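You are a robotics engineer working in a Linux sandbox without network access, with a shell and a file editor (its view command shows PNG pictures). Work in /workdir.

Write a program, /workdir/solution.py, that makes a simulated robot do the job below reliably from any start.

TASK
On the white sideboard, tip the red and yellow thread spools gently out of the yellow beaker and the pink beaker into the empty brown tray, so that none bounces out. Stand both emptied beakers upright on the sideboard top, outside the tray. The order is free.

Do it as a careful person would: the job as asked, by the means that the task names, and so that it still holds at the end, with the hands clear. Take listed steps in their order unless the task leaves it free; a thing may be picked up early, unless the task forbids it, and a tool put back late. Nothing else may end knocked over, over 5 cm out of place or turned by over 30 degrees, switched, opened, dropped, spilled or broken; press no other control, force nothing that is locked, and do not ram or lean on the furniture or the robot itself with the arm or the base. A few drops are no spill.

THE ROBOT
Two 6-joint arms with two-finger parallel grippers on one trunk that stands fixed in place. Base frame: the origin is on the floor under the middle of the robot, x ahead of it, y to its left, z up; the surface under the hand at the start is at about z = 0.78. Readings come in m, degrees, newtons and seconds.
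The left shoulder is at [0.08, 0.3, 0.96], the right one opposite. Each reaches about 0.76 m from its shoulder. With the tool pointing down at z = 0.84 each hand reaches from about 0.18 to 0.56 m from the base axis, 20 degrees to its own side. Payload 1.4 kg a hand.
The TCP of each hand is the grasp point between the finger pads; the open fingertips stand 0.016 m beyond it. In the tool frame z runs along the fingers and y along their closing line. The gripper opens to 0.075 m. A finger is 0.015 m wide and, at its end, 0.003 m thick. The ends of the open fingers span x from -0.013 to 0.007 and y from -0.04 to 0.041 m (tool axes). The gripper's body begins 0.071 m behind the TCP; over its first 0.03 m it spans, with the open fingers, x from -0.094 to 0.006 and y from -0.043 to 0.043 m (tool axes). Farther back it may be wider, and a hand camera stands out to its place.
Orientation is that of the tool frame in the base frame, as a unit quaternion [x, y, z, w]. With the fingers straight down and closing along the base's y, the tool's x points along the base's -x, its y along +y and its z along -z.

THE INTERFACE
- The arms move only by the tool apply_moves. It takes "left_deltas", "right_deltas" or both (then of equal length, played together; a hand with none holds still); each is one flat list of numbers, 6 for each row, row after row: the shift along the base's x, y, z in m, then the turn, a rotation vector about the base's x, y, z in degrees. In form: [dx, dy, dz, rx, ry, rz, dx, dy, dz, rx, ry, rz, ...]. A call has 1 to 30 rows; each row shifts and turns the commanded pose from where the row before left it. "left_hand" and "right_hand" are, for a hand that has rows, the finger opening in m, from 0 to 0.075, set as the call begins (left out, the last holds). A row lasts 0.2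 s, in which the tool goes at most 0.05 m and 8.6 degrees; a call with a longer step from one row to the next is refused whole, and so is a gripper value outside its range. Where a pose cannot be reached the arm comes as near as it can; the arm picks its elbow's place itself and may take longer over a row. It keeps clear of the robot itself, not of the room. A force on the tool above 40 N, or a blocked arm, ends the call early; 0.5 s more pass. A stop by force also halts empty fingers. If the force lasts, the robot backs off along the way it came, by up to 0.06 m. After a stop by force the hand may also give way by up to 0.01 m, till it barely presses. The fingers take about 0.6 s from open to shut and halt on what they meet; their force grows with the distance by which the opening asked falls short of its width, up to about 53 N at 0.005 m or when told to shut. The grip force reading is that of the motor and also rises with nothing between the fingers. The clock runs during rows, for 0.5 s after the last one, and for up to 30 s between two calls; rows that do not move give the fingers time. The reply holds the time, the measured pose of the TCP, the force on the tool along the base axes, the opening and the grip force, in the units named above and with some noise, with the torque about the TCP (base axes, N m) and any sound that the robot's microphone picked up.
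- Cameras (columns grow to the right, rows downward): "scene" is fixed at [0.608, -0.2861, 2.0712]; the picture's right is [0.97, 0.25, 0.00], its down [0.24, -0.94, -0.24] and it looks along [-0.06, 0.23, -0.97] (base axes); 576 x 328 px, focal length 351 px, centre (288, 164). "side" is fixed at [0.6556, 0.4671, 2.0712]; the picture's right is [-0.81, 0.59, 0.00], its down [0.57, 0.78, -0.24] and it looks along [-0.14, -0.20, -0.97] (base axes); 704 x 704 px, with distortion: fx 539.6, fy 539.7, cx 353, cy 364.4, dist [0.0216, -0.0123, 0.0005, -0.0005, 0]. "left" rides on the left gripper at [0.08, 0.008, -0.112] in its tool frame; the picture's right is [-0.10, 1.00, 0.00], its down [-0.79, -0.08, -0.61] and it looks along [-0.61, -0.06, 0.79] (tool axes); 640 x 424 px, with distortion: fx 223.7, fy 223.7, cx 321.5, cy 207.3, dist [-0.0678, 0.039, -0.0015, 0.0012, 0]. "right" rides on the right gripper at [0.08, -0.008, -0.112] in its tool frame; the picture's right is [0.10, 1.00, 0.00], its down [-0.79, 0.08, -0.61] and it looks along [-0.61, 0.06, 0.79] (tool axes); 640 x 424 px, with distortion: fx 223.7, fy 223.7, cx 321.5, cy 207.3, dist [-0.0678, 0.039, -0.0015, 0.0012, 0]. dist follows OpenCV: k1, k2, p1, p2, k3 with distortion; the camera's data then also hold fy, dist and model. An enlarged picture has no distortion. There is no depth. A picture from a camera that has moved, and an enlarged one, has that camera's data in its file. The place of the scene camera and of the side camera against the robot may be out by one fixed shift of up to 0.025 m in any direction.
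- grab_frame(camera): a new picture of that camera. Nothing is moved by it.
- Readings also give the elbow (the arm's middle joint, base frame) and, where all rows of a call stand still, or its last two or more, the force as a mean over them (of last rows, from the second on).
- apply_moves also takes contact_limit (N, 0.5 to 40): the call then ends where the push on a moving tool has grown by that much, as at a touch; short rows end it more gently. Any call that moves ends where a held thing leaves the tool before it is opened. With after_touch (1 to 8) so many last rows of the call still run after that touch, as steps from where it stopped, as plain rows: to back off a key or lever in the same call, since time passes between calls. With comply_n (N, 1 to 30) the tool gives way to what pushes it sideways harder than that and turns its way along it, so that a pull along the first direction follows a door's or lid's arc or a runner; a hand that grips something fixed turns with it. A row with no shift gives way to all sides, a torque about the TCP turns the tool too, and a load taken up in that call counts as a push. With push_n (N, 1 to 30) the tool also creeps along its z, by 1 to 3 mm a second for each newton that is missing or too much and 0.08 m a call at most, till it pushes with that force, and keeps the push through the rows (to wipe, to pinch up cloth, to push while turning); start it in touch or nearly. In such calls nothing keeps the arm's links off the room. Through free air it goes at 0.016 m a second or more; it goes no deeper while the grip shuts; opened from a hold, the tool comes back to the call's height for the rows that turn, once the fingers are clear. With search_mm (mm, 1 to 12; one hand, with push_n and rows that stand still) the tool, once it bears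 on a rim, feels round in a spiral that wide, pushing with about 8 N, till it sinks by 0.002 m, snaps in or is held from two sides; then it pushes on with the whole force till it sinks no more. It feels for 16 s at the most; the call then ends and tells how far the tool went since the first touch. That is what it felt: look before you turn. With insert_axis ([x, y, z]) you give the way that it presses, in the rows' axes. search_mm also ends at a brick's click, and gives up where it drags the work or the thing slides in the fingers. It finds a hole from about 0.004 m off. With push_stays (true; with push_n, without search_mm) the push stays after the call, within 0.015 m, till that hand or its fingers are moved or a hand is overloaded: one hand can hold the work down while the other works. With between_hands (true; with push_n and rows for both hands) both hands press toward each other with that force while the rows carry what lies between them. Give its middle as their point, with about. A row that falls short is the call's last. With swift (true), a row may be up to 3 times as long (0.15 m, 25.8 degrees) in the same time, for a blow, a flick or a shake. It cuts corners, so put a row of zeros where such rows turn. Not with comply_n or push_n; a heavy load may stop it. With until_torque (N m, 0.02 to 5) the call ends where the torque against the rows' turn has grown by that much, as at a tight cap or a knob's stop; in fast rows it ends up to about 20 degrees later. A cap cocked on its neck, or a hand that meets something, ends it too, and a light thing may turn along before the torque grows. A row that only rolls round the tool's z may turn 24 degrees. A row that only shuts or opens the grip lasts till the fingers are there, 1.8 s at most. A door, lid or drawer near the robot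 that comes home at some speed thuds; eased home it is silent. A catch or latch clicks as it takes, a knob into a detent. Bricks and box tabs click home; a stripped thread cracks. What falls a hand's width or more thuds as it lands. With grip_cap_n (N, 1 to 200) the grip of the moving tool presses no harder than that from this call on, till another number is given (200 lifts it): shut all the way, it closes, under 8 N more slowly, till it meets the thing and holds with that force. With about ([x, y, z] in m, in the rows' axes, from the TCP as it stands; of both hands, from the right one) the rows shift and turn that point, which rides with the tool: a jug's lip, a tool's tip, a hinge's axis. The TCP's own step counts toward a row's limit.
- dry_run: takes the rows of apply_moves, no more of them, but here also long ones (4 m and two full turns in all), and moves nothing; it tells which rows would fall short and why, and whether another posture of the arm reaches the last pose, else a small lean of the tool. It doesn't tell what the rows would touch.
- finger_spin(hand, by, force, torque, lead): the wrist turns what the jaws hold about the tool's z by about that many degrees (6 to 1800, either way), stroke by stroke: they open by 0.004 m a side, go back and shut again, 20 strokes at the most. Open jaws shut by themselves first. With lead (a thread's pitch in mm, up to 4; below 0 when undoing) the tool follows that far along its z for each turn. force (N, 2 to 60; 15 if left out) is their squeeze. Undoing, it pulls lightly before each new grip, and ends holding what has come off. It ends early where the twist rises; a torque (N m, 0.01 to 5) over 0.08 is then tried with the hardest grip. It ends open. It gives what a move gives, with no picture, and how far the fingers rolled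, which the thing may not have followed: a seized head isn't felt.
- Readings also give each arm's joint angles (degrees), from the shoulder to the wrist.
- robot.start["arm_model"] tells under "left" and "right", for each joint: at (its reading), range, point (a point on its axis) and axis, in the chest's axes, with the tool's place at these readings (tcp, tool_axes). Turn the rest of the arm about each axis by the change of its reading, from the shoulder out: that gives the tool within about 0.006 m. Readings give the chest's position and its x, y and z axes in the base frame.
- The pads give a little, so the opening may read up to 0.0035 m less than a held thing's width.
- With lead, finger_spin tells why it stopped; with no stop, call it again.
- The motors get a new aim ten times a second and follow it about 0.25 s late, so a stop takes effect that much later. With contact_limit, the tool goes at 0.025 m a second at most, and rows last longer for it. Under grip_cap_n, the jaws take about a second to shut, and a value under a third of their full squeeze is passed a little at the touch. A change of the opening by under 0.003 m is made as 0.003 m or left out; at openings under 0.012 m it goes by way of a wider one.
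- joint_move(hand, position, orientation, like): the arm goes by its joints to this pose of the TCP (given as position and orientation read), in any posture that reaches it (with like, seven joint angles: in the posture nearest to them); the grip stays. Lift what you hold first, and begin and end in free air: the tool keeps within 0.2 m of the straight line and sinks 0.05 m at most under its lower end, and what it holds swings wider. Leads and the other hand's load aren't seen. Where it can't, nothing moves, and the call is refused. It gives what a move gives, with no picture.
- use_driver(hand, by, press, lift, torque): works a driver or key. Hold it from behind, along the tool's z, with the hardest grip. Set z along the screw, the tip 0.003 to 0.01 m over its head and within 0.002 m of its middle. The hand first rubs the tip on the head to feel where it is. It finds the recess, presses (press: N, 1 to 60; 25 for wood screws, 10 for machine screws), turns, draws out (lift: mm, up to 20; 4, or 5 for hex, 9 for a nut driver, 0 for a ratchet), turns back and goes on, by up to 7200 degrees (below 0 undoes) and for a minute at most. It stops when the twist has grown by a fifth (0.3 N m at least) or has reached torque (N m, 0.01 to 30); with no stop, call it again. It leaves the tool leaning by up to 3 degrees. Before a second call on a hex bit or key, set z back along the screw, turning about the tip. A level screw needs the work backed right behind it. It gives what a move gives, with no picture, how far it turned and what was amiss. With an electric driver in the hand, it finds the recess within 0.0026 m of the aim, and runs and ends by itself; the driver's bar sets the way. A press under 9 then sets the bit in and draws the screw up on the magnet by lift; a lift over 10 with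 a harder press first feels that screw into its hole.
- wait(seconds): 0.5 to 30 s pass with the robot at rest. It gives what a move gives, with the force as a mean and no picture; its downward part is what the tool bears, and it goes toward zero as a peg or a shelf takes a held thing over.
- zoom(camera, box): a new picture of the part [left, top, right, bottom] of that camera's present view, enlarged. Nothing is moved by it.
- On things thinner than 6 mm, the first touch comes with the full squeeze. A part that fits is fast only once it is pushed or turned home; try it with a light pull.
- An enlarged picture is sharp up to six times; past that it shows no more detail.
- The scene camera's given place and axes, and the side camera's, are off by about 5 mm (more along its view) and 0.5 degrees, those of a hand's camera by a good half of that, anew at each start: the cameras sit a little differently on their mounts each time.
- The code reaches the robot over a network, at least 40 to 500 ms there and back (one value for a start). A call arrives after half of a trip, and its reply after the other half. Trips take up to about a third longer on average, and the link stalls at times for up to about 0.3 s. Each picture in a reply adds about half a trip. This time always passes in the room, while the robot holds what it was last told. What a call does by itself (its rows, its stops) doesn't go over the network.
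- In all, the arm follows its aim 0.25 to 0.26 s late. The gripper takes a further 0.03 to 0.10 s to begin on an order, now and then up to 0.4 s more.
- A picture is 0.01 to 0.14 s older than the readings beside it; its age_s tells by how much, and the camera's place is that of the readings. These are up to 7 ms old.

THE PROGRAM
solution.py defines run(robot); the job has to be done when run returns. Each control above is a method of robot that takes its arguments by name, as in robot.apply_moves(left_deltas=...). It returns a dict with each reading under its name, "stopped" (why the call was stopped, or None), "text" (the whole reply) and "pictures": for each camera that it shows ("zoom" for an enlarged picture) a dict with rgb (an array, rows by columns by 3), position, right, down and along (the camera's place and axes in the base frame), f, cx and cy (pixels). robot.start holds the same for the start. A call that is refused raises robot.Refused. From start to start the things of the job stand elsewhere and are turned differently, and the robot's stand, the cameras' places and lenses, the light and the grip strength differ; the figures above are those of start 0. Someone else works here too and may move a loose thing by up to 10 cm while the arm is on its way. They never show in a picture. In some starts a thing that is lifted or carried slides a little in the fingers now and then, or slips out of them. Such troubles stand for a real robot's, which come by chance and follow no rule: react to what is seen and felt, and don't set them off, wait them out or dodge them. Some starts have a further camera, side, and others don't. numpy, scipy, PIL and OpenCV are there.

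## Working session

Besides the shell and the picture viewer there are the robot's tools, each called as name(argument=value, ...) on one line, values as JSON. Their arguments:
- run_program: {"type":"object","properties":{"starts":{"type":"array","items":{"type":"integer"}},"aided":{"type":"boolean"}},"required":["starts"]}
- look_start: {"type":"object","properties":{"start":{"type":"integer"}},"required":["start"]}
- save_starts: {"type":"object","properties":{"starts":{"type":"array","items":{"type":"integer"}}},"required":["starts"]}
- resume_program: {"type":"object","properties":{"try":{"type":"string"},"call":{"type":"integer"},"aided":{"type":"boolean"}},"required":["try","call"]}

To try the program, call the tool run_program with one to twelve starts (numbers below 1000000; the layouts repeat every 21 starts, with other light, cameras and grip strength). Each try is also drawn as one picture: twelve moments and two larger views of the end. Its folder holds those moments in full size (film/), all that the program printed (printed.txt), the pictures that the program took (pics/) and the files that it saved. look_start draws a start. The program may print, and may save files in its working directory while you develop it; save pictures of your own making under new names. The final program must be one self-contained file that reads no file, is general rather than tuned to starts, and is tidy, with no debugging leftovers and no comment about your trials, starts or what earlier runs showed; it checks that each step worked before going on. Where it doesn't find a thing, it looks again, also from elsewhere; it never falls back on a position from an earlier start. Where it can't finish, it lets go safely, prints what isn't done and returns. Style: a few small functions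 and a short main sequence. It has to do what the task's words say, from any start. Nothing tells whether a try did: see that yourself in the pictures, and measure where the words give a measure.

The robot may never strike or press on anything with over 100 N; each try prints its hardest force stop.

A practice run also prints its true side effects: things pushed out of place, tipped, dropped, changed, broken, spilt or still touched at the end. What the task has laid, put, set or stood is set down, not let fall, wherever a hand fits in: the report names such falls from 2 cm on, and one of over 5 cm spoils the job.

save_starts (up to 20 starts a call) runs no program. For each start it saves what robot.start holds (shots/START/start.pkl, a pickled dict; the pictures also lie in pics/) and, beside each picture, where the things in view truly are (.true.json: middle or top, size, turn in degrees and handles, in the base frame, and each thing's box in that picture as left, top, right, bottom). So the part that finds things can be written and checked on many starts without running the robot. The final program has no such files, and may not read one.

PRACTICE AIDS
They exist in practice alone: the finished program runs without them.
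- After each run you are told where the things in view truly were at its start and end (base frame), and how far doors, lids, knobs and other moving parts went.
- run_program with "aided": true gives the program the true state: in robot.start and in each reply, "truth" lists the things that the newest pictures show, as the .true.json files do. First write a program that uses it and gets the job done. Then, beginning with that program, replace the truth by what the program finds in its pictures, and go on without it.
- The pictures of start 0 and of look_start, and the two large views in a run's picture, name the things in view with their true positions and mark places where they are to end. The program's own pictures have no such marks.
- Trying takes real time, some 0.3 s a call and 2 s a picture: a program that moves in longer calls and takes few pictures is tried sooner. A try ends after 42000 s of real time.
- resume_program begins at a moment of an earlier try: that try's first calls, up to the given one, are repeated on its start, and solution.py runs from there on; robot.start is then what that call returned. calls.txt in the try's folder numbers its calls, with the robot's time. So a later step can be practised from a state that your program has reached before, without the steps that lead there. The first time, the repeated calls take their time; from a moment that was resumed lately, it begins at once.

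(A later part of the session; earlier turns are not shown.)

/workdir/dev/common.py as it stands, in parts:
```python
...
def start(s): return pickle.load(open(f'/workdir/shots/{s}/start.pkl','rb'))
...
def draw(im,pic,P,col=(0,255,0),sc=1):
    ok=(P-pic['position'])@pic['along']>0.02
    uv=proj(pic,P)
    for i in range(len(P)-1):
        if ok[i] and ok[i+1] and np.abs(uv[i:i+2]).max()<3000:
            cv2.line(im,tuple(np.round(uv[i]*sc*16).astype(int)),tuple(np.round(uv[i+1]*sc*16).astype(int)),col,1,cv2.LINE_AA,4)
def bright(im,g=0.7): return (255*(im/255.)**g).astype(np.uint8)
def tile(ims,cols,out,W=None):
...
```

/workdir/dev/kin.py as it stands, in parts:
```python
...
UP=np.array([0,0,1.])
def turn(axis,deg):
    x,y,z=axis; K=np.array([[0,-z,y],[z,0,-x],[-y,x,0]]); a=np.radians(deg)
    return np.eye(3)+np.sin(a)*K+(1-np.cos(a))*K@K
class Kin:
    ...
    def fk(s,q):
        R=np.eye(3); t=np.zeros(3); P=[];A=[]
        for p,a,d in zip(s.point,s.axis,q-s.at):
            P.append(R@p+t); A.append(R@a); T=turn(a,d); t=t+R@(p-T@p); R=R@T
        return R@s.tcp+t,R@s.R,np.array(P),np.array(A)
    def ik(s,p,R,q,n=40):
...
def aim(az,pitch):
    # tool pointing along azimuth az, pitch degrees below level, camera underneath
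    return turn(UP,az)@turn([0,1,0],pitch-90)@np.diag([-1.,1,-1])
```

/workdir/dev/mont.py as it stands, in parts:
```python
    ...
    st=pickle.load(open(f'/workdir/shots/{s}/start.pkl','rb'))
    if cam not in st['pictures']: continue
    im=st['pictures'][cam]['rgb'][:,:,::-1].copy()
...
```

```bash
cd /workdir && cat > dev/exp1.py <<'E'
import pickle
def pose(r,h): return np.array(r[h+'_position']), Rot.from_quat(r[h+'_orientation']).as_matrix()
def rv(R): return np.degrees(Rot.from_matrix(R).as_rotvec())
def run(robot):
    st=robot.start; log=[]
    cmd={h:pose(st,h) for h in ('left','right')}; last=[st]
    def go(h,path,step=0.03,tn=6,**k):
        rows=[]; p0,R0=cmd[h]
        for p,R in path:
            p=np.array(p); r=rv(R@R0.T); n=int(max(1,np.ceil(np.linalg.norm(p-p0)/step),np.ceil(np.linalg.norm(r)/tn)))
            rows+=[list((p-p0)/n)+list(r/n)]*n; p0,R0=p,R
        for i in range(0,len(rows),30):
            rep=robot.apply_moves(**{h+'_deltas':[float(x) for a in rows[i:i+30] for x in a]},**k)
        cmd[h]=(p0,R0); last[0]=rep
        pm,Rm=pose(rep,h)
        print(h,'err',np.round((pm-p0)*1000,1),np.round(rv(Rm@R0.T),1),rep['stopped'],rep[h+'_joint angles'],rep[h+'_force'],rep[h+'_width'],rep[h+'_gripper_force'],[l for l in rep['text'].split('\n') if not l.startswith(('left','right','chest','clock','truth'))])
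        return rep
    def settle(h,p,R,n=3):
        go(h,[(p,R)])
        for _ in range(n):
            pm,Rm=pose(last[0],h); print('   resid',np.round((pm-p)*1000,1))
            if np.linalg.norm(pm-p)<0.0015: break
            go(h,[(cmd[h][0]+p-pm,cmd[h][1])])
    def show(cam,tag=''):
        r=robot.grab_frame(camera=cam); log.append((tag,r,last[0]))
        th=r['truth']['things'] if isinstance(r['truth'],dict) else r['truth']
        print(tag,[(t['name'][-6:],t['centre'],t['tilt'],t['foot_top_z']) for t in th if ('beaker' in t['name'] or 'spool' in t['name']) and np.linalg.norm(np.array(t['centre'])-last[0][h+'_position'])<0.15])
    th=st['truth']['things'] if isinstance(st['truth'],dict) else st['truth']
    bs=sorted([t['centre'] for t in th if 'beaker' in t['name']],key=lambda c:c[1])
    for h,b,sg,lip,head in (('left',bs[-1],1,np.array([0.52,0.0,0.81]),75),('right',bs[0],-1,np.array([0.47,0.0,0.81]),-75)):
        K=Kin(st,h); TH=25; H=0.06
        az=np.degrees(np.arctan2(b[1]-0.3*sg,b[0]-0.06)); R=aim(az,TH); d=turn(UP,az)[:,0]
        g=np.array([b[0],b[1],0.78+H])
        go(h,[(cmd[h][0]+[0,0,0.08],cmd[h][1])])
        go(h,[(g-0.05*d+[0,0,0.1],aim(az,45))])
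        settle(h,g-0.065*d+[0,0,0.015],R); show(h,'pre')
        settle(h,g,R); show(h,'at')
        go(h,[cmd[h]]*5,**{h+'_hand':0.0,'grip_cap_n':15}); show(h,'gripped')
        go(h,[(g+[0,0,0.1],R)]); show(h,'lifted')
        def at(T,lipz):
            Rr=aim(head,TH+T); Rb=Rr@R.T
            l=Rb@(np.array([0,0,0.085-H])+0.033*d)
            return np.array([lip[0],lip[1],lipz])-l,Rr
        q0=np.array(last[0][h+'_joint angles'])[K.keep]
        q1=None
        for s5 in (70,110):
          for s6 in (80,-80):
            q=K.ik(*at(70,0.90),[20,40,80,50,s5,s6])
            if q is not None: q1=q
        print('q1',q1)
        path=[K.fk(q0+(q1-q0)*s)[:2] for s in np.linspace(0,1,21)[1:]]
        print([ (round(p[2],3),round(np.degrees(np.arccos((Rr@R.T)[2,2])))) for p,Rr in path])
        go(h,path); show(h,'T70')
        for T,z in ((85,0.86),(95,0.83),(100,0.82),(105,0.82),(110,0.82),(115,0.82),(120,0.825),(125,0.83),(130,0.835)):
            go(h,[at(T,z)],step=0.01,tn=2); show('side',f'T{T}')
        show(h,'poured')
        go(h,[at(130,0.9),at(70,0.9)]); go(h,path[::-1]+[(g+[0,0,0.1],R)])
        settle(h,g+[0,0,0.01],R); show(h,'above')
        go(h,[(cmd[h][0]-[0,0,0.011],R)],step=0.004)
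        go(h,[cmd[h]]*4,**{h+'_hand':0.075}); show(h,'open')
        go(h,[(g-0.065*d+[0,0,0.015],R),(g-0.08*d+[0,0,0.15],aim(az,45))])
    pickle.dump(log,open('log.pkl','wb'))
E
cat dev/kin.py dev/exp1.py > solution.py
```

```text
(no output)
```

run_program(starts=[1], aided=true)

```text
start 1: the program crashed; ended at 20 s after 16 calls; force stops 0; side effects: beaker is still touched; picture: runs/004_start1/film.png
truly, at the start (base frame, m): plastic beaker middle [0.47, -0.25, 0.823], turned 0.0 degrees; catch-all tray middle [0.482, 0.039, 0.8], turned 88.0 degrees; thread spool middle [0.47, -0.25, 0.809], turned 0.0 degrees; sideboard top top [0.602, 0.045, 0.78], turned -90.0 degrees; plastic beaker middle [0.47, 0.25, 0.823], turned 0.0 degrees; thread spool middle [0.47, 0.25, 0.809], turned 0.0 degrees; toothbrush middle [0.401, 0.41, 0.787], turned -30.0 degrees; hand sanitiser bottle middle [0.36, -0.495, 0.83], turned -60.0 degrees; hand wipes pack middle [0.455, 0.52, 0.85], turned -15.0 degrees; baby oil bottle middle [0.55, -0.47, 0.868], turned 0.0 degrees; baby wipes pack middle [0.455, 0.52, 0.807], turned 160.0 degrees; sticky notes pack middle [0.441, 0.08, 0.795], turned 178.0 degrees; carved money toad middle [0.685, 0.35, 0.845], turned 0.0 degrees; cotton pads pack middle [0.645, 0.462, 0.825], turned -5.0 degrees; tape roll middle [0.66, 0.15, 0.792], turned 0.0 degrees; card wallet case middle [0.68, -0.47, 0.791], turned 0.0 degrees
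truly, at the end (base frame, m): plastic beaker middle [0.47, -0.25, 0.823], turned 0.0 degrees; catch-all tray middle [0.482, 0.039, 0.8], turned 88.0 degrees; thread spool middle [0.47, -0.25, 0.809], turned 0.0 degrees; sideboard top top [0.602, 0.045, 0.78], turned -90.0 degrees; plastic beaker middle [0.466, 0.253, 0.915], turned -1.0 degrees; thread spool middle [0.465, 0.253, 0.901], turned -1.0 degrees; hand sanitiser bottle middle [0.36, -0.495, 0.83], turned -60.0 degrees; sticky notes pack middle [0.441, 0.08, 0.795], turned 178.0 degrees; toothbrush middle [0.401, 0.41, 0.787], turned -30.0 degrees; baby oil bottle middle [0.55, -0.47, 0.868], turned 0.0 degrees; tape roll middle [0.66, 0.15, 0.792], turned 0.0 degrees; carved money toad middle [0.685, 0.35, 0.845], turned 0.0 degrees; hand wipes pack middle [0.455, 0.52, 0.85], turned -15.0 degrees; cotton pads pack middle [0.645, 0.462, 0.825], turned -5.0 degrees; baby wipes pack middle [0.455, 0.52, 0.807], turned 160.0 degrees; tissues pack middle [0.785, 0.23, 0.805], turned 0.0 degrees
truly, parts that move: sideboard top drawer slides from 0 (shut) to 363 (open) mm: 0 at the start, 0 to 0 on the way, 0 at the end
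left err [-1.8 -0.3 -5.7] [0.  0.9 0. ] None [-0.2, 24.9, 0.0, 78.7, 76.8, 90.5, -0.3] [-2.5, 0.9, -2.2] 0.075 0.0 []
left err [-0.2  0.7 -0.7] [-0.   0.8  0.2] None [6.9, -7.2, 0.0, 129.4, 13.4, 90.0, 0.2] [4.4, 0.2, 1.1] 0.075 0.1 []
left err [ 1.5 -0.4  4.1] [-0.1 -0.4  0.1] None [7.0, 3.2, 0.0, 163.5, -52.0, 90.1, 0.1] [0.6, -1.4, 5.2] 0.075 0.0 []
   resid [ 1.5 -0.4  4.1]
left err [ 0.6 -0.1  2.2] [-0.1  0.   0.2] None [6.9, 4.6, 0.0, 164.1, -53.8, 90.1, 0.1] [0.5, 0.3, 3.5] 0.075 0.0 []
   resid [-0.9  0.2 -1.9]
left err [-0.3  0.1  0.2] [-0.1  0.   0.2] None [6.9, 4.6, 0.0, 164.1, -53.7, 90.1, 0.1] [-0.1, -0.1, -0.1] 0.075 0.1 []
   resid [-1.   0.2 -2. ]
left err [-2.3  0.6 -2.8] [0.  0.5 0.1] None [6.9, 4.4, 0.0, 164.1, -53.1, 90.1, 0.1] [0.3, 0.3, -3.3] 0.075 0.0 []
pre [('beaker', [0.47, 0.25, 0.823], 0, [0.78, 0.865])]
left err [-1.4  0.4  4.6] [-0.1 -0.6  0.1] None [6.9, 18.0, 0.0, 150.1, -53.6, 89.9, 0.1] [-3.3, 0.5, -1.2] 0.075 0.0 []
   resid [-1.4  0.4  4.6]
left err [-3.8  0.2  0.8] [-0.   0.5 -0. ] None [7.0, 19.5, 0.0, 149.9, -54.0, 89.9, 0.1] [-2.8, 1.7, 2.6] 0.075 0.0 []
   resid [-2.4 -0.2 -3.8]
left err [-2.9 -0.2 -0.4] [-0.  0. -0.] None [7.0, 19.4, 0.0, 149.2, -53.4, 89.9, 0.1] [-1.3, 1.4, -1.2] 0.075 0.0 []
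   resid [ 0.9 -0.4 -1.2]
left err [-2.  -0.  -1.6] [-0.   0.2 -0. ] None [6.9, 19.4, 0.0, 149.2, -53.4, 89.9, 0.0] [-0.7, -0.3, -1.8] 0.075 0.0 []
at [('beaker', [0.47, 0.25, 0.823], 0, [0.78, 0.865])]
left err [-2.3 -0.  -2. ] [-0.1  0.3  0.1] None [6.9, 19.4, 0.0, 149.2, -53.3, 89.9, 0.0] [0.2, 0.2, 0.1] 0.0645 14.6 []
gripped [('beaker', [0.47, 0.253, 0.823], 0, [0.78, 0.865])]
left err [-3.7  1.1 -8.3] [0.1 1.1 0.1] None [6.8, -2.7, 0.0, 142.1, -23.3, 89.9, 0.0] [0.2, -0.3, -2.9] 0.0645 14.3 []
lifted [('beaker', [0.466, 0.253, 0.915], 1, [0.872, 0.958])]
q1 None
Traceback (most recent call last):
  File "solution.py", line 82, in run
    path=[K.fk(q0+(q1-q0)*s)[:2] for s in np.linspace(0,1,21)[1:]]
                   ~~^~~
TypeError: unsupported operand type(s) for -: 'NoneType' and 'float'
```

```bash
cd /workdir && python3 - <<'E'
s=open('dev/exp1.py').read()
a=s.index("        def at(T,lipz):"); b=s.index("        show(h,'poured')")
s=s[:a]+'''        from scipy.optimize import least_squares
        u=R.T@UP; rim=u*(0.085-H)
        def solve(T,lipz,q0):
            def f(q):
                p,Rr,_,_=K.fk(q); ax=Rr@u; dn=-UP+ax*ax[2]; dn/=np.linalg.norm(dn)+1e-9
                l=p+Rr@rim+0.033*dn
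                return np.r_[(l-[lip[0],lip[1],lipz])/0.002,(np.degrees(np.arccos(ax[2]))-T)/0.5,Rr[2,1]/0.1,(q-q0)/30]
            r=least_squares(f,q0,bounds=(K.range[:,0]+4,K.range[:,1]-4)); print(T,np.round(r.x),np.round(r.fun[:5],1))
            return r.x
        q0=np.array(last[0][h+'_joint angles'])[K.keep]
        q1=K.ik(np.array([*lip[:2],0.85]),aim(head,140),[20,40,80,50,70,80])
        if q1 is None: q1=K.ik(np.array([*lip[:2],0.85]),aim(head,140),[20,40,80,50,110,-80])
        q1=solve(70,0.87,solve(95,0.83,q1))
        path=[K.fk(q0+(q1-q0)*s)[:2] for s in np.linspace(0,1,21)[1:]]
        print([ (float(round(p[2],3)),round(np.degrees(np.arccos((Rr@R.T)[2,2])))) for p,Rr in path])
        go(h,path); show(h,'T70'); q=q1
        for T,z in ((85,0.85),(95,0.83),(100,0.82),(105,0.82),(110,0.82),(115,0.82),(120,0.825),(125,0.83),(130,0.835)):
            q=solve(T,z,q); go(h,[K.fk(q)[:2]],step=0.01,tn=2); show('side',f'T{T}')
'''+s[b:]
s=s.replace("go(h,[at(130,0.9),at(70,0.9)]);","go(h,[K.fk(solve(125,0.87,q))[:2],K.fk(q1)[:2]]);")
open('dev/exp1.py','w').write(s)
E
cat dev/kin.py dev/exp1.py > solution.py
```

```text
(no output)
```

run_program(starts=[1], aided=true)

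```text
start 1: the program ran to its end; ended at 125 s after 90 calls; force stops 0; side effects: none; picture: runs/005_start1/film.png
truly, at the start (base frame, m): plastic beaker middle [0.47, -0.25, 0.823], turned 0.0 degrees; catch-all tray middle [0.482, 0.039, 0.8], turned 88.0 degrees; thread spool middle [0.47, -0.25, 0.809], turned 0.0 degrees; sideboard top top [0.602, 0.045, 0.78], turned -90.0 degrees; plastic beaker middle [0.47, 0.25, 0.823], turned 0.0 degrees; thread spool middle [0.47, 0.25, 0.809], turned 0.0 degrees; toothbrush middle [0.401, 0.41, 0.787], turned -30.0 degrees; hand sanitiser bottle middle [0.36, -0.495, 0.83], turned -60.0 degrees; hand wipes pack middle [0.455, 0.52, 0.85], turned -15.0 degrees; baby oil bottle middle [0.55, -0.47, 0.868], turned 0.0 degrees; baby wipes pack middle [0.455, 0.52, 0.807], turned 160.0 degrees; sticky notes pack middle [0.441, 0.08, 0.795], turned 178.0 degrees; carved money toad middle [0.685, 0.35, 0.845], turned 0.0 degrees; cotton pads pack middle [0.645, 0.462, 0.825], turned -5.0 degrees; tape roll middle [0.66, 0.15, 0.792], turned 0.0 degrees; card wallet case middle [0.68, -0.47, 0.791], turned 0.0 degrees
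truly, at the end (base frame, m): plastic beaker middle [0.471, -0.251, 0.823], turned 1.0 degrees; catch-all tray middle [0.483, 0.038, 0.8], turned 88.0 degrees; thread spool middle [0.499, -0.081, 0.798], turned -172.0 degrees; sideboard top top [0.602, 0.045, 0.78], turned -90.0 degrees; plastic beaker middle [0.47, 0.252, 0.823], turned -1.0 degrees; thread spool middle [0.52, 0.089, 0.808], turned -136.0 degrees; toothbrush middle [0.401, 0.41, 0.787], turned -30.0 degrees; sticky notes pack middle [0.442, 0.079, 0.795], turned 178.0 degrees; hand sanitiser bottle middle [0.36, -0.495, 0.83], turned -60.0 degrees; hand wipes pack middle [0.455, 0.52, 0.85], turned -15.0 degrees; baby oil bottle middle [0.55, -0.47, 0.868], turned 0.0 degrees; baby wipes pack middle [0.455, 0.52, 0.807], turned 160.0 degrees; carved money toad middle [0.685, 0.35, 0.845], turned 0.0 degrees; tape roll middle [0.66, 0.15, 0.792], turned 0.0 degrees; cotton pads pack middle [0.645, 0.462, 0.825], turned -5.0 degrees; card wallet case middle [0.68, -0.47, 0.791], turned 0.0 degrees
truly, parts that move: sideboard top drawer slides from 0 (shut) to 363 (open) mm: 0 at the start, 0 to 0 on the way, 0 at the end; sideboard near door turns from 0 (shut) to 100 (open) degrees: 0 at the start, 0 to 0 on the way, 0 at the end
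61.0, 41.1, 87.5] [-4.5, -0.9, 1.8] 0.0649 9.8 []
T115 [('beaker', [0.468, 0.011, 0.863], 112, [0.81, 0.915]), (' spool', [0.467, 0.007, 0.846], 117, [0.818, 0.875]), (' spool', [0.52, 0.089, 0.808], 116, [0.782, 0.833])]
120 [18. 63. 60. 60. 35. 86.] [ 0.  0.  0. -0. -0.]
right err [-0.4  0.7  1.9] [-0.6 -0.3  0.2] None [18.5, 62.1, 0.0, 60.2, 60.3, 35.7, 86.6] [-11.2, -1.9, 0.7] 0.0649 10.2 []
T120 [('beaker', [0.47, 0.008, 0.87], 117, [0.816, 0.925]), (' spool', [0.499, -0.08, 0.798], 90, [0.778, 0.818]), (' spool', [0.52, 0.089, 0.808], 116, [0.782, 0.833])]
125 [17. 63. 61. 60. 30. 85.] [ 0.  0.  0. -0. -0.]
right err [2.1 1.5 3.1] [-0.9 -0.9 -0.2] None [17.5, 62.7, 0.0, 60.5, 59.5, 31.1, 86.1] [-1.5, 1.2, 0.9] 0.0649 9.8 []
T125 [('beaker', [0.473, 0.005, 0.878], 121, [0.822, 0.934]), (' spool', [0.499, -0.08, 0.798], 90, [0.778, 0.818]), (' spool', [0.52, 0.089, 0.808], 116, [0.782, 0.833])]
130 [17. 64. 61. 59. 25. 84.] [ 0.  0.  0. -0. -0.]
right err [-0.5  1.8  3.4] [-0.5 -0.2  0.3] None [16.8, 63.8, 0.0, 61.1, 59.8, 25.6, 84.7] [-2.3, 0.6, -0.2] 0.0649 8.9 []
T130 [('beaker', [0.473, 0.002, 0.884], 127, [0.826, 0.941]), (' spool', [0.499, -0.08, 0.798], 90, [0.778, 0.818]), (' spool', [0.52, 0.089, 0.808], 116, [0.782, 0.833])]
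poured [('beaker', [0.473, 0.002, 0.884], 127, [0.826, 0.941]), (' spool', [0.499, -0.08, 0.798], 90, [0.778, 0.818]), (' spool', [0.52, 0.089, 0.808], 116, [0.782, 0.833])]
125 [17. 59. 61. 63. 30. 87.] [ 0.  0. -0.  0.  0.]
right err [ 0.6 -0.9  3.8] [ 0.5 -0.2  0.2] None [33.8, 53.2, 0.0, 47.6, 74.0, 86.1, 109.9] [-11.4, -8.4, -2.7] 0.0649 9.6 []
right err [-1.1  1.3 -5.2] [0.1 1.5 0.1] None [7.1, -2.5, 0.0, 140.7, -21.7, 90.0, 0.3] [4.1, 2.1, 0.6] 0.0649 9.8 []
right err [-0.2  1.3  1.6] [0.3 0.2 0. ] None [7.2, 15.7, 0.0, 149.0, -49.6, 90.1, 0.4] [0.6, 0.3, 3.0] 0.0649 9.6 []
   resid [-0.2  1.3  1.6]
right err [-0.9  1.1  0.3] [ 0.2  0.5 -0.1] None [6.9, 16.3, 0.0, 149.0, -49.9, 90.0, 0.3] [0.4, 0.9, 2.8] 0.0649 9.8 []
   resid [-0.7 -0.2 -1.3]
above [('beaker', [0.47, -0.25, 0.833], 0, [0.79, 0.876])]
right err [-0.9  0.7  1.1] [ 0.2  0.5 -0.3] None [6.9, 19.1, 0.0, 149.3, -53.0, 90.1, 0.3] [0.8, 1.6, 3.5] 0.0649 9.6 []
right err [0.5 1.1 2.7] [ 0.3 -0.2 -0.2] None [6.9, 19.3, 0.0, 149.4, -54.0, 90.1, 0.4] [0.2, 0.4, 1.9] 0.075 0.0 []
open [('beaker', [0.471, -0.251, 0.823], 0, [0.78, 0.865])]
right err [-1.5  1.  -0. ] [ 0.2 -0.2 -0.2] None [7.2, -17.4, 0.0, 126.0, 26.2, 90.2, 0.4] [-4.0, -1.6, -2.4] 0.075 0.1 []
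```

```bash
cd /workdir; grep -E "^(T[0-9]+|[0-9]+ \[|gripped|lifted|\[\()" runs/005_start1/printed.txt | cut -c1-260; grep -o "\[[^]]*sound[^]]*\]" runs/005_start1/printed.txt; grep -vE "\[\]$" runs/005_start1/printed.txt | grep err
```

```text
gripped [('beaker', [0.47, 0.253, 0.823], 0, [0.78, 0.865])]
lifted [('beaker', [0.466, 0.253, 0.915], 1, [0.872, 0.958])]
95 [ 23.  67.  38.  69.  61. 101.] [-0.   0.  -0.   0.  -0.1]
70 [ 32.  67.  22.  81.  89. 112.] [-0.1  0.1 -0.   0.1 -1.5]
[(0.932, 6), (0.932, 12), (0.933, 17), (0.933, 23), (0.933, 28), (0.933, 33), (0.933, 38), (0.932, 42), (0.931, 47), (0.93, 51), (0.929, 54), (0.926, 58), (0.924, 61), (0.921, 63), (0.917, 66), (0.913, 68), (0.909, 69), (0.904, 70), (0.898, 70), (0.892, 70)]
T70 [('beaker', [0.514, -0.016, 0.881], 65, [0.83, 0.932])]
85 [ 26.  70.  24.  80.  71. 109.] [ 0. -0.  0. -0.  0.]
T85 [('beaker', [0.513, -0.014, 0.873], 80, [0.825, 0.92])]
95 [23. 72. 26. 77. 60. 99.] [ 0.  -0.   0.  -0.   0.1]
T95 [('beaker', [0.511, -0.007, 0.862], 91, [0.82, 0.903])]
100 [21. 74. 27. 76. 55. 95.] [ 0. -0.  0. -0.  0.]
T100 [('beaker', [0.513, -0.005, 0.855], 96, [0.811, 0.9])]
105 [20. 75. 28. 75. 50. 93.] [ 0. -0.  0. -0.  0.]
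T105 [('beaker', [0.515, -0.001, 0.858], 101, [0.81, 0.906])]
110 [19. 76. 28. 75. 45. 91.] [ 0. -0.  0. -0.  0.]
T110 [('beaker', [0.516, 0.002, 0.855], 106, [0.804, 0.905])]
115 [18. 77. 29. 74. 40. 90.] [ 0. -0.  0. -0.  0.]
T115 [('beaker', [0.519, 0.004, 0.864], 111, [0.811, 0.917])]
120 [17. 78. 29. 74. 35. 89.] [ 0. -0.  0. -0.  0.]
T120 [('beaker', [0.521, 0.008, 0.872], 116, [0.818, 0.927])]
125 [16. 79. 30. 74. 30. 88.] [ 0. -0.  0. -0.  0.]
T125 [('beaker', [0.523, 0.012, 0.881], 121, [0.824, 0.937])]
130 [15. 80. 30. 73. 25. 86.] [ 0. -0.  0. -0.  0.]
T130 [('beaker', [0.527, 0.016, 0.889], 127, [0.832, 0.947])]
125 [16. 74. 30. 77. 30. 89.] [ 0. -0. -0.  0. -0.]
gripped [('beaker', [0.471, -0.252, 0.823], 0, [0.78, 0.865]), (' spool', [0.471, -0.252, 0.809], 0, [0.784, 0.834])]
lifted [('beaker', [0.468, -0.253, 0.916], 1, [0.872, 0.959]), (' spool', [0.467, -0.252, 0.902], 1, [0.877, 0.928])]
95 [ 25.  51.  67.  55.  61. 103.] [-0.  -0.  -0.   0.   0.1]
70 [ 34.  54.  47.  74.  86. 110.] [-0.  -0.  -0.   0.   0.6]
[(0.93, 6), (0.928, 12), (0.925, 18), (0.924, 23), (0.922, 28), (0.921, 34), (0.919, 38), (0.918, 43), (0.917, 47), (0.915, 52), (0.914, 55), (0.912, 59), (0.911, 62), (0.909, 64), (0.907, 67), (0.904, 68), (0.902, 70), (0.899, 70), (0.896, 70), (0.892, 70)]
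T70 [('beaker', [0.462, 0.03, 0.889], 67, [0.838, 0.94]), (' spool', [0.459, 0.036, 0.873], 72, [0.847, 0.899]), (' spool', [0.52, 0.089, 0.808], 116, [0.782, 0.833])]
85 [ 28.  55.  53.  69.  70. 102.] [ 0.   0.   0.  -0.  -0.1]
T85 [('beaker', [0.461, 0.03, 0.881], 82, [0.836, 0.927]), (' spool', [0.456, 0.039, 0.867], 87, [0.846, 0.888]), (' spool', [0.52, 0.089, 0.808], 116, [0.782, 0.833])]
95 [25. 57. 56. 65. 60. 94.] [ 0.   0.   0.  -0.  -0.1]
T95 [('beaker', [0.461, 0.024, 0.866], 92, [0.825, 0.906]), (' spool', [0.455, 0.035, 0.854], 97, [0.831, 0.876]), (' spool', [0.52, 0.089, 0.808], 116, [0.782, 0.833])]
100 [23. 59. 58. 63. 55. 92.] [ 0.  0.  0. -0. -0.]
T100 [('beaker', [0.463, 0.021, 0.86], 97, [0.815, 0.904]), (' spool', [0.456, 0.033, 0.849], 102, [0.825, 0.874]), (' spool', [0.52, 0.089, 0.808], 116, [0.782, 0.833])]
105 [22. 60. 58. 62. 50. 90.] [ 0.  0.  0. -0. -0.]
T105 [('beaker', [0.465, 0.018, 0.864], 102, [0.817, 0.911]), (' spool', [0.458, 0.031, 0.854], 107, [0.828, 0.88]), (' spool', [0.52, 0.089, 0.808], 116, [0.782, 0.833])]
110 [21. 61. 59. 61. 45. 89.] [ 0.  0.  0. -0. -0.]
T110 [('beaker', [0.466, 0.015, 0.863], 107, [0.813, 0.913]), (' spool', [0.459, 0.029, 0.855], 112, [0.828, 0.882]), (' spool', [0.52, 0.089, 0.808], 116, [0.782, 0.833])]
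115 [19. 62. 60. 60. 40. 88.] [ 0.  0.  0. -0. -0.]
T115 [('beaker', [0.468, 0.011, 0.863], 112, [0.81, 0.915]), (' spool', [0.467, 0.007, 0.846], 117, [0.818, 0.875]), (' spool', [0.52, 0.089, 0.808], 116, [0.782, 0.833])]
120 [18. 63. 60. 60. 35. 86.] [ 0.  0.  0. -0. -0.]
T120 [('beaker', [0.47, 0.008, 0.87], 117, [0.816, 0.925]), (' spool', [0.499, -0.08, 0.798], 90, [0.778, 0.818]), (' spool', [0.52, 0.089, 0.808], 116, [0.782, 0.833])]
125 [17. 63. 61. 60. 30. 85.] [ 0.  0.  0. -0. -0.]
T125 [('beaker', [0.473, 0.005, 0.878], 121, [0.822, 0.934]), (' spool', [0.499, -0.08, 0.798], 90, [0.778, 0.818]), (' spool', [0.52, 0.089, 0.808], 116, [0.782, 0.833])]
130 [17. 64. 61. 59. 25. 84.] [ 0.  0.  0. -0. -0.]
T130 [('beaker', [0.473, 0.002, 0.884], 127, [0.826, 0.941]), (' spool', [0.499, -0.08, 0.798], 90, [0.778, 0.818]), (' spool', [0.52, 0.089, 0.808], 116, [0.782, 0.833])]
125 [17. 59. 61. 63. 30. 87.] [ 0.  0. -0.  0.  0.]
```

View /workdir/runs/005_start1/film.png

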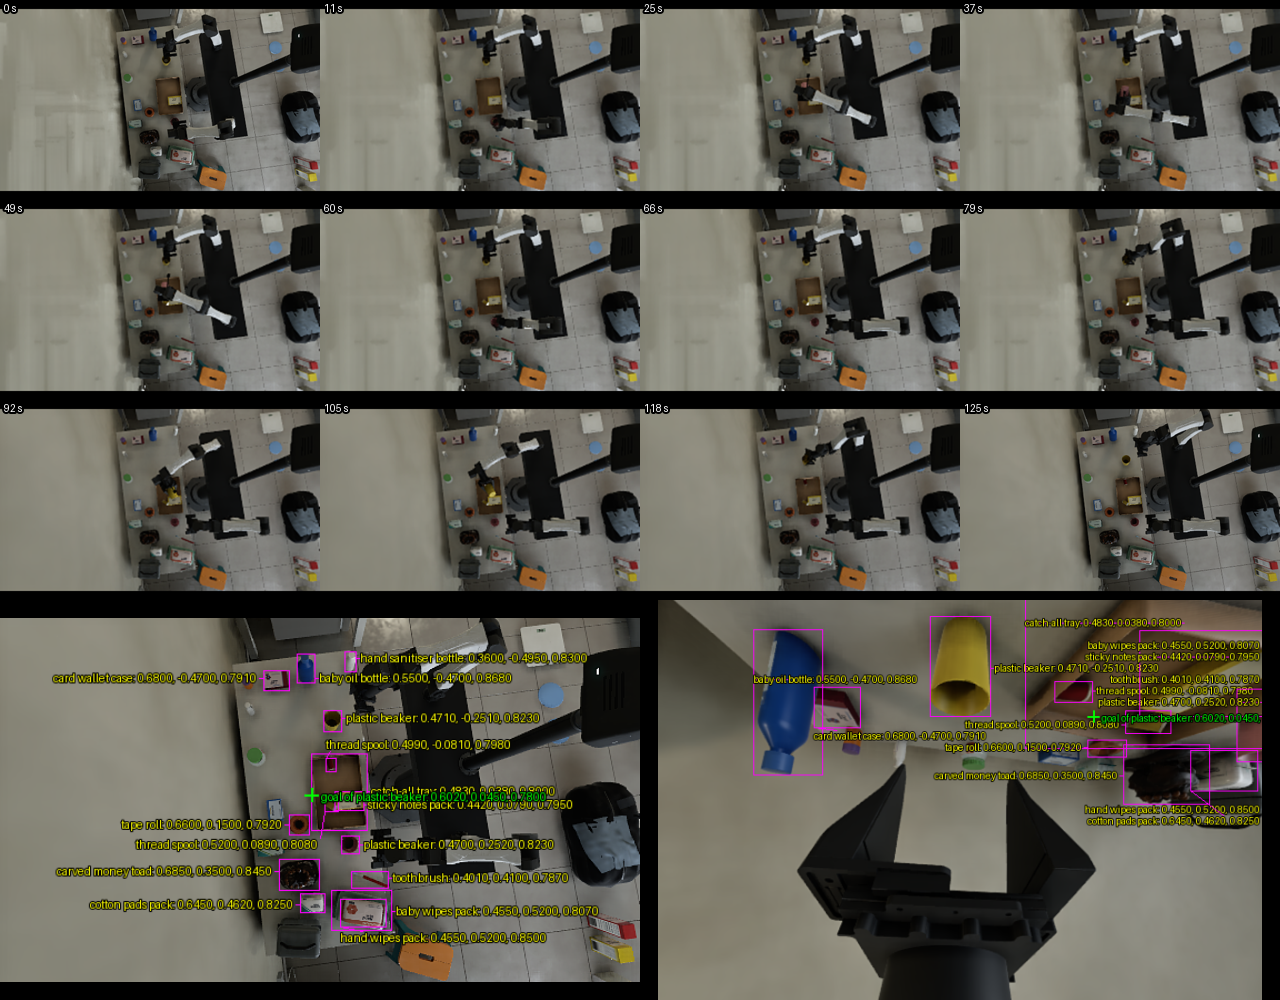

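```bash
cd /workdir/dev && cat > a.py <<'E'
from common import *
lg=pickle.load(open('/workdir/runs/005_start1/log.pkl','rb'))
ims=[]
for tag,r,l in lg:
    if tag in ('pre','gripped','T70','poured'):
        im=bright(list(r['pictures'].values())[0]['rgb']).copy(); cv2.putText(im,tag,(5,20),0,0.7,(0,255,0),2); ims.append(im)
print(lg[0][1].keys(), lg[0][1]['text'][:300])
tile(ims,4,'t.png',480)
E
python3 a.py
```

```text
dict_keys(['stopped', 'text', 'taken', 'truth', 'pictures']) taken
```

View /workdir/dev/t.png

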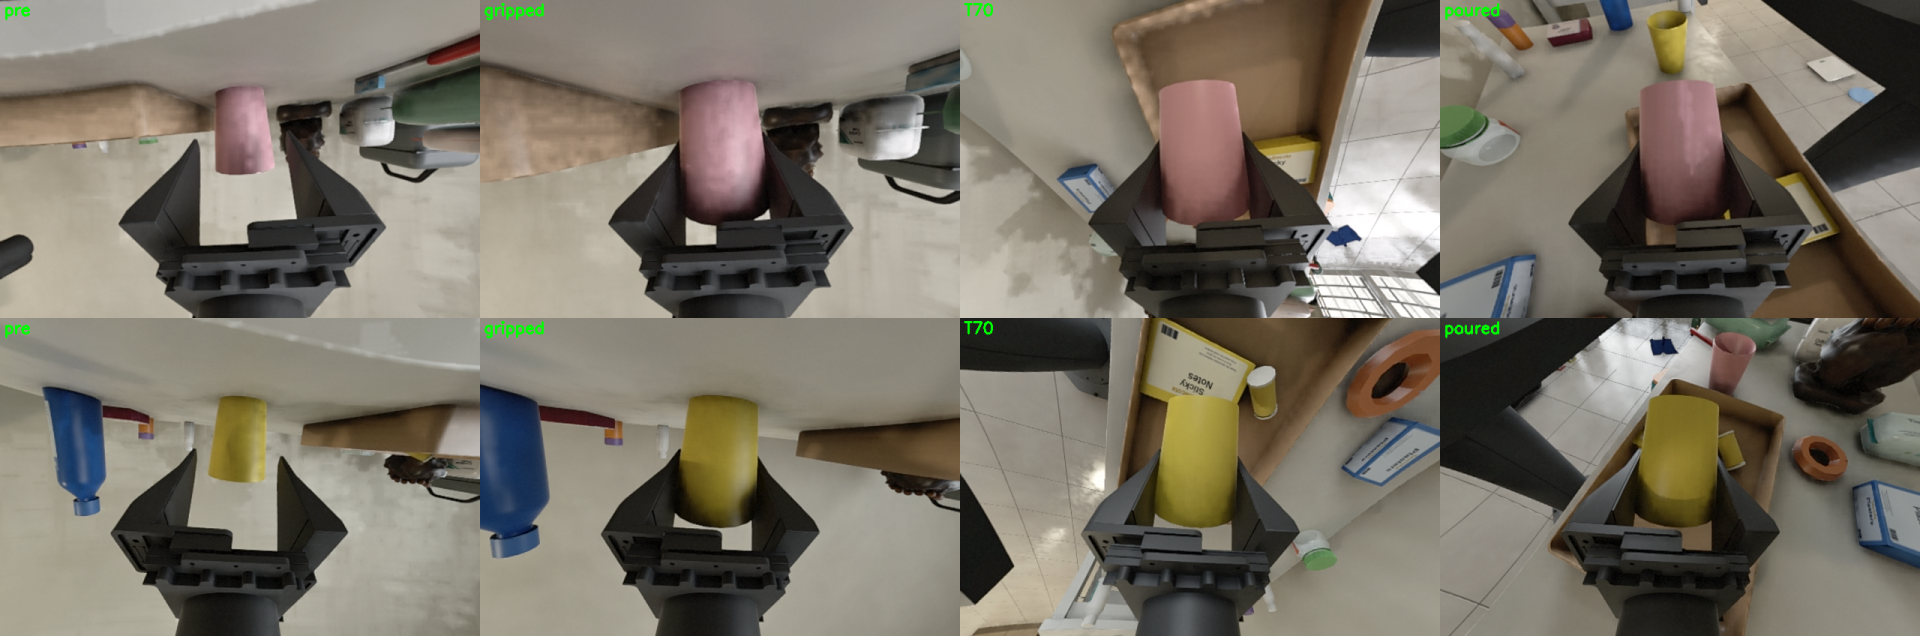

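```bash
cd /workdir/dev && cat > a.py <<'E'
from common import *
import collections
c=collections.Counter()
for s in range(40):
    st=start(s)
    for k,p in st['pictures'].items(): c[(k,p['rgb'].shape,p.get('model'))]+=1
print(c)
print([round(start(s)['pictures']['left']['f']) for s in range(40)])
def camtool(st,h):
    R=Rot.from_quat(st[h+'_orientation']).as_matrix(); p=st['pictures'][h]
    return np.round(R.T@(p['position']-st[h+'_position']),3), np.round(R.T@p['along'],2)
for s in (0,1,2,3,4,5): print(camtool(start(s),'left'),camtool(start(s),'right'))
lg=pickle.load(open('/workdir/runs/003_start0/log.pkl','rb'))
ims=[];last=None
for r in lg:
    if 'right_position' in r: last=r
    elif 'zoom' in r['pictures'] and r['pictures']['zoom']['rgb'].shape[0]==704 and r['pictures']['zoom']['f']<3000:
        pic=r['pictures']['zoom']; im=bright(pic['rgb'],0.55).copy()
        p=np.array(last['right_position'])+[0.008,-0.011,0]; R=Rot.from_quat(last['right_orientation']).as_matrix()
        for y in (0.0375,-0.0375):
            P=np.array([[0.007,y,0.016],[-0.013,y,0.016],[-0.04,y,-0.035],[-0.094,y,-0.065],[-0.094,y,-0.071],[0.006,y,-0.071],[0.007,y,0.016]])
            draw(im,pic,P@R.T+p)
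        draw(im,pic,np.array([[0,0,-0.112],[0.08,-0.008,-0.112]])@R.T+p,(255,0,0))
        draw(im,pic,np.array([[-0.044,0,-0.07],[-0.044,0,-0.167]])@R.T+p,(255,0,0))
        ims.append(im)
tile(ims,3,'t.png',600)
E
python3 a.py
```

```text
Counter({('scene', (328, 576, 3), None): 40, ('right', (424, 640, 3), 'radial'): 40, ('left', (424, 640, 3), 'radial'): 40, ('side', (704, 704, 3), 'radial'): 40})
[224, 224, 224, 224, 224, 224, 224, 224, 224, 224, 224, 224, 224, 224, 224, 224, 224, 224, 224, 224, 224, 224, 224, 224, 224, 224, 224, 224, 224, 224, 224, 224, 224, 224, 224, 224, 224, 224, 224, 224]
(array([ 0.081,  0.007, -0.112]), array([-0.61, -0.06,  0.79])) (array([ 0.081, -0.008, -0.113]), array([-0.61,  0.06,  0.79]))
(array([ 0.081,  0.008, -0.112]), array([-0.61, -0.06,  0.79])) (array([ 0.081, -0.007, -0.113]), array([-0.61,  0.06,  0.79]))
(array([ 0.081,  0.008, -0.112]), array([-0.61, -0.06,  0.79])) (array([ 0.081, -0.009, -0.113]), array([-0.61,  0.06,  0.79]))
(array([ 0.08 ,  0.008, -0.112]), array([-0.61, -0.06,  0.79])) (array([ 0.079, -0.009, -0.112]), array([-0.61,  0.06,  0.79]))
(array([ 0.08 ,  0.008, -0.112]), array([-0.61, -0.06,  0.79])) (array([ 0.081, -0.007, -0.113]), array([-0.61,  0.06,  0.79]))
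(array([ 0.079,  0.008, -0.112]), array([-0.61, -0.06,  0.79])) (array([ 0.08 , -0.009, -0.112]), array([-0.61,  0.06,  0.79]))
```

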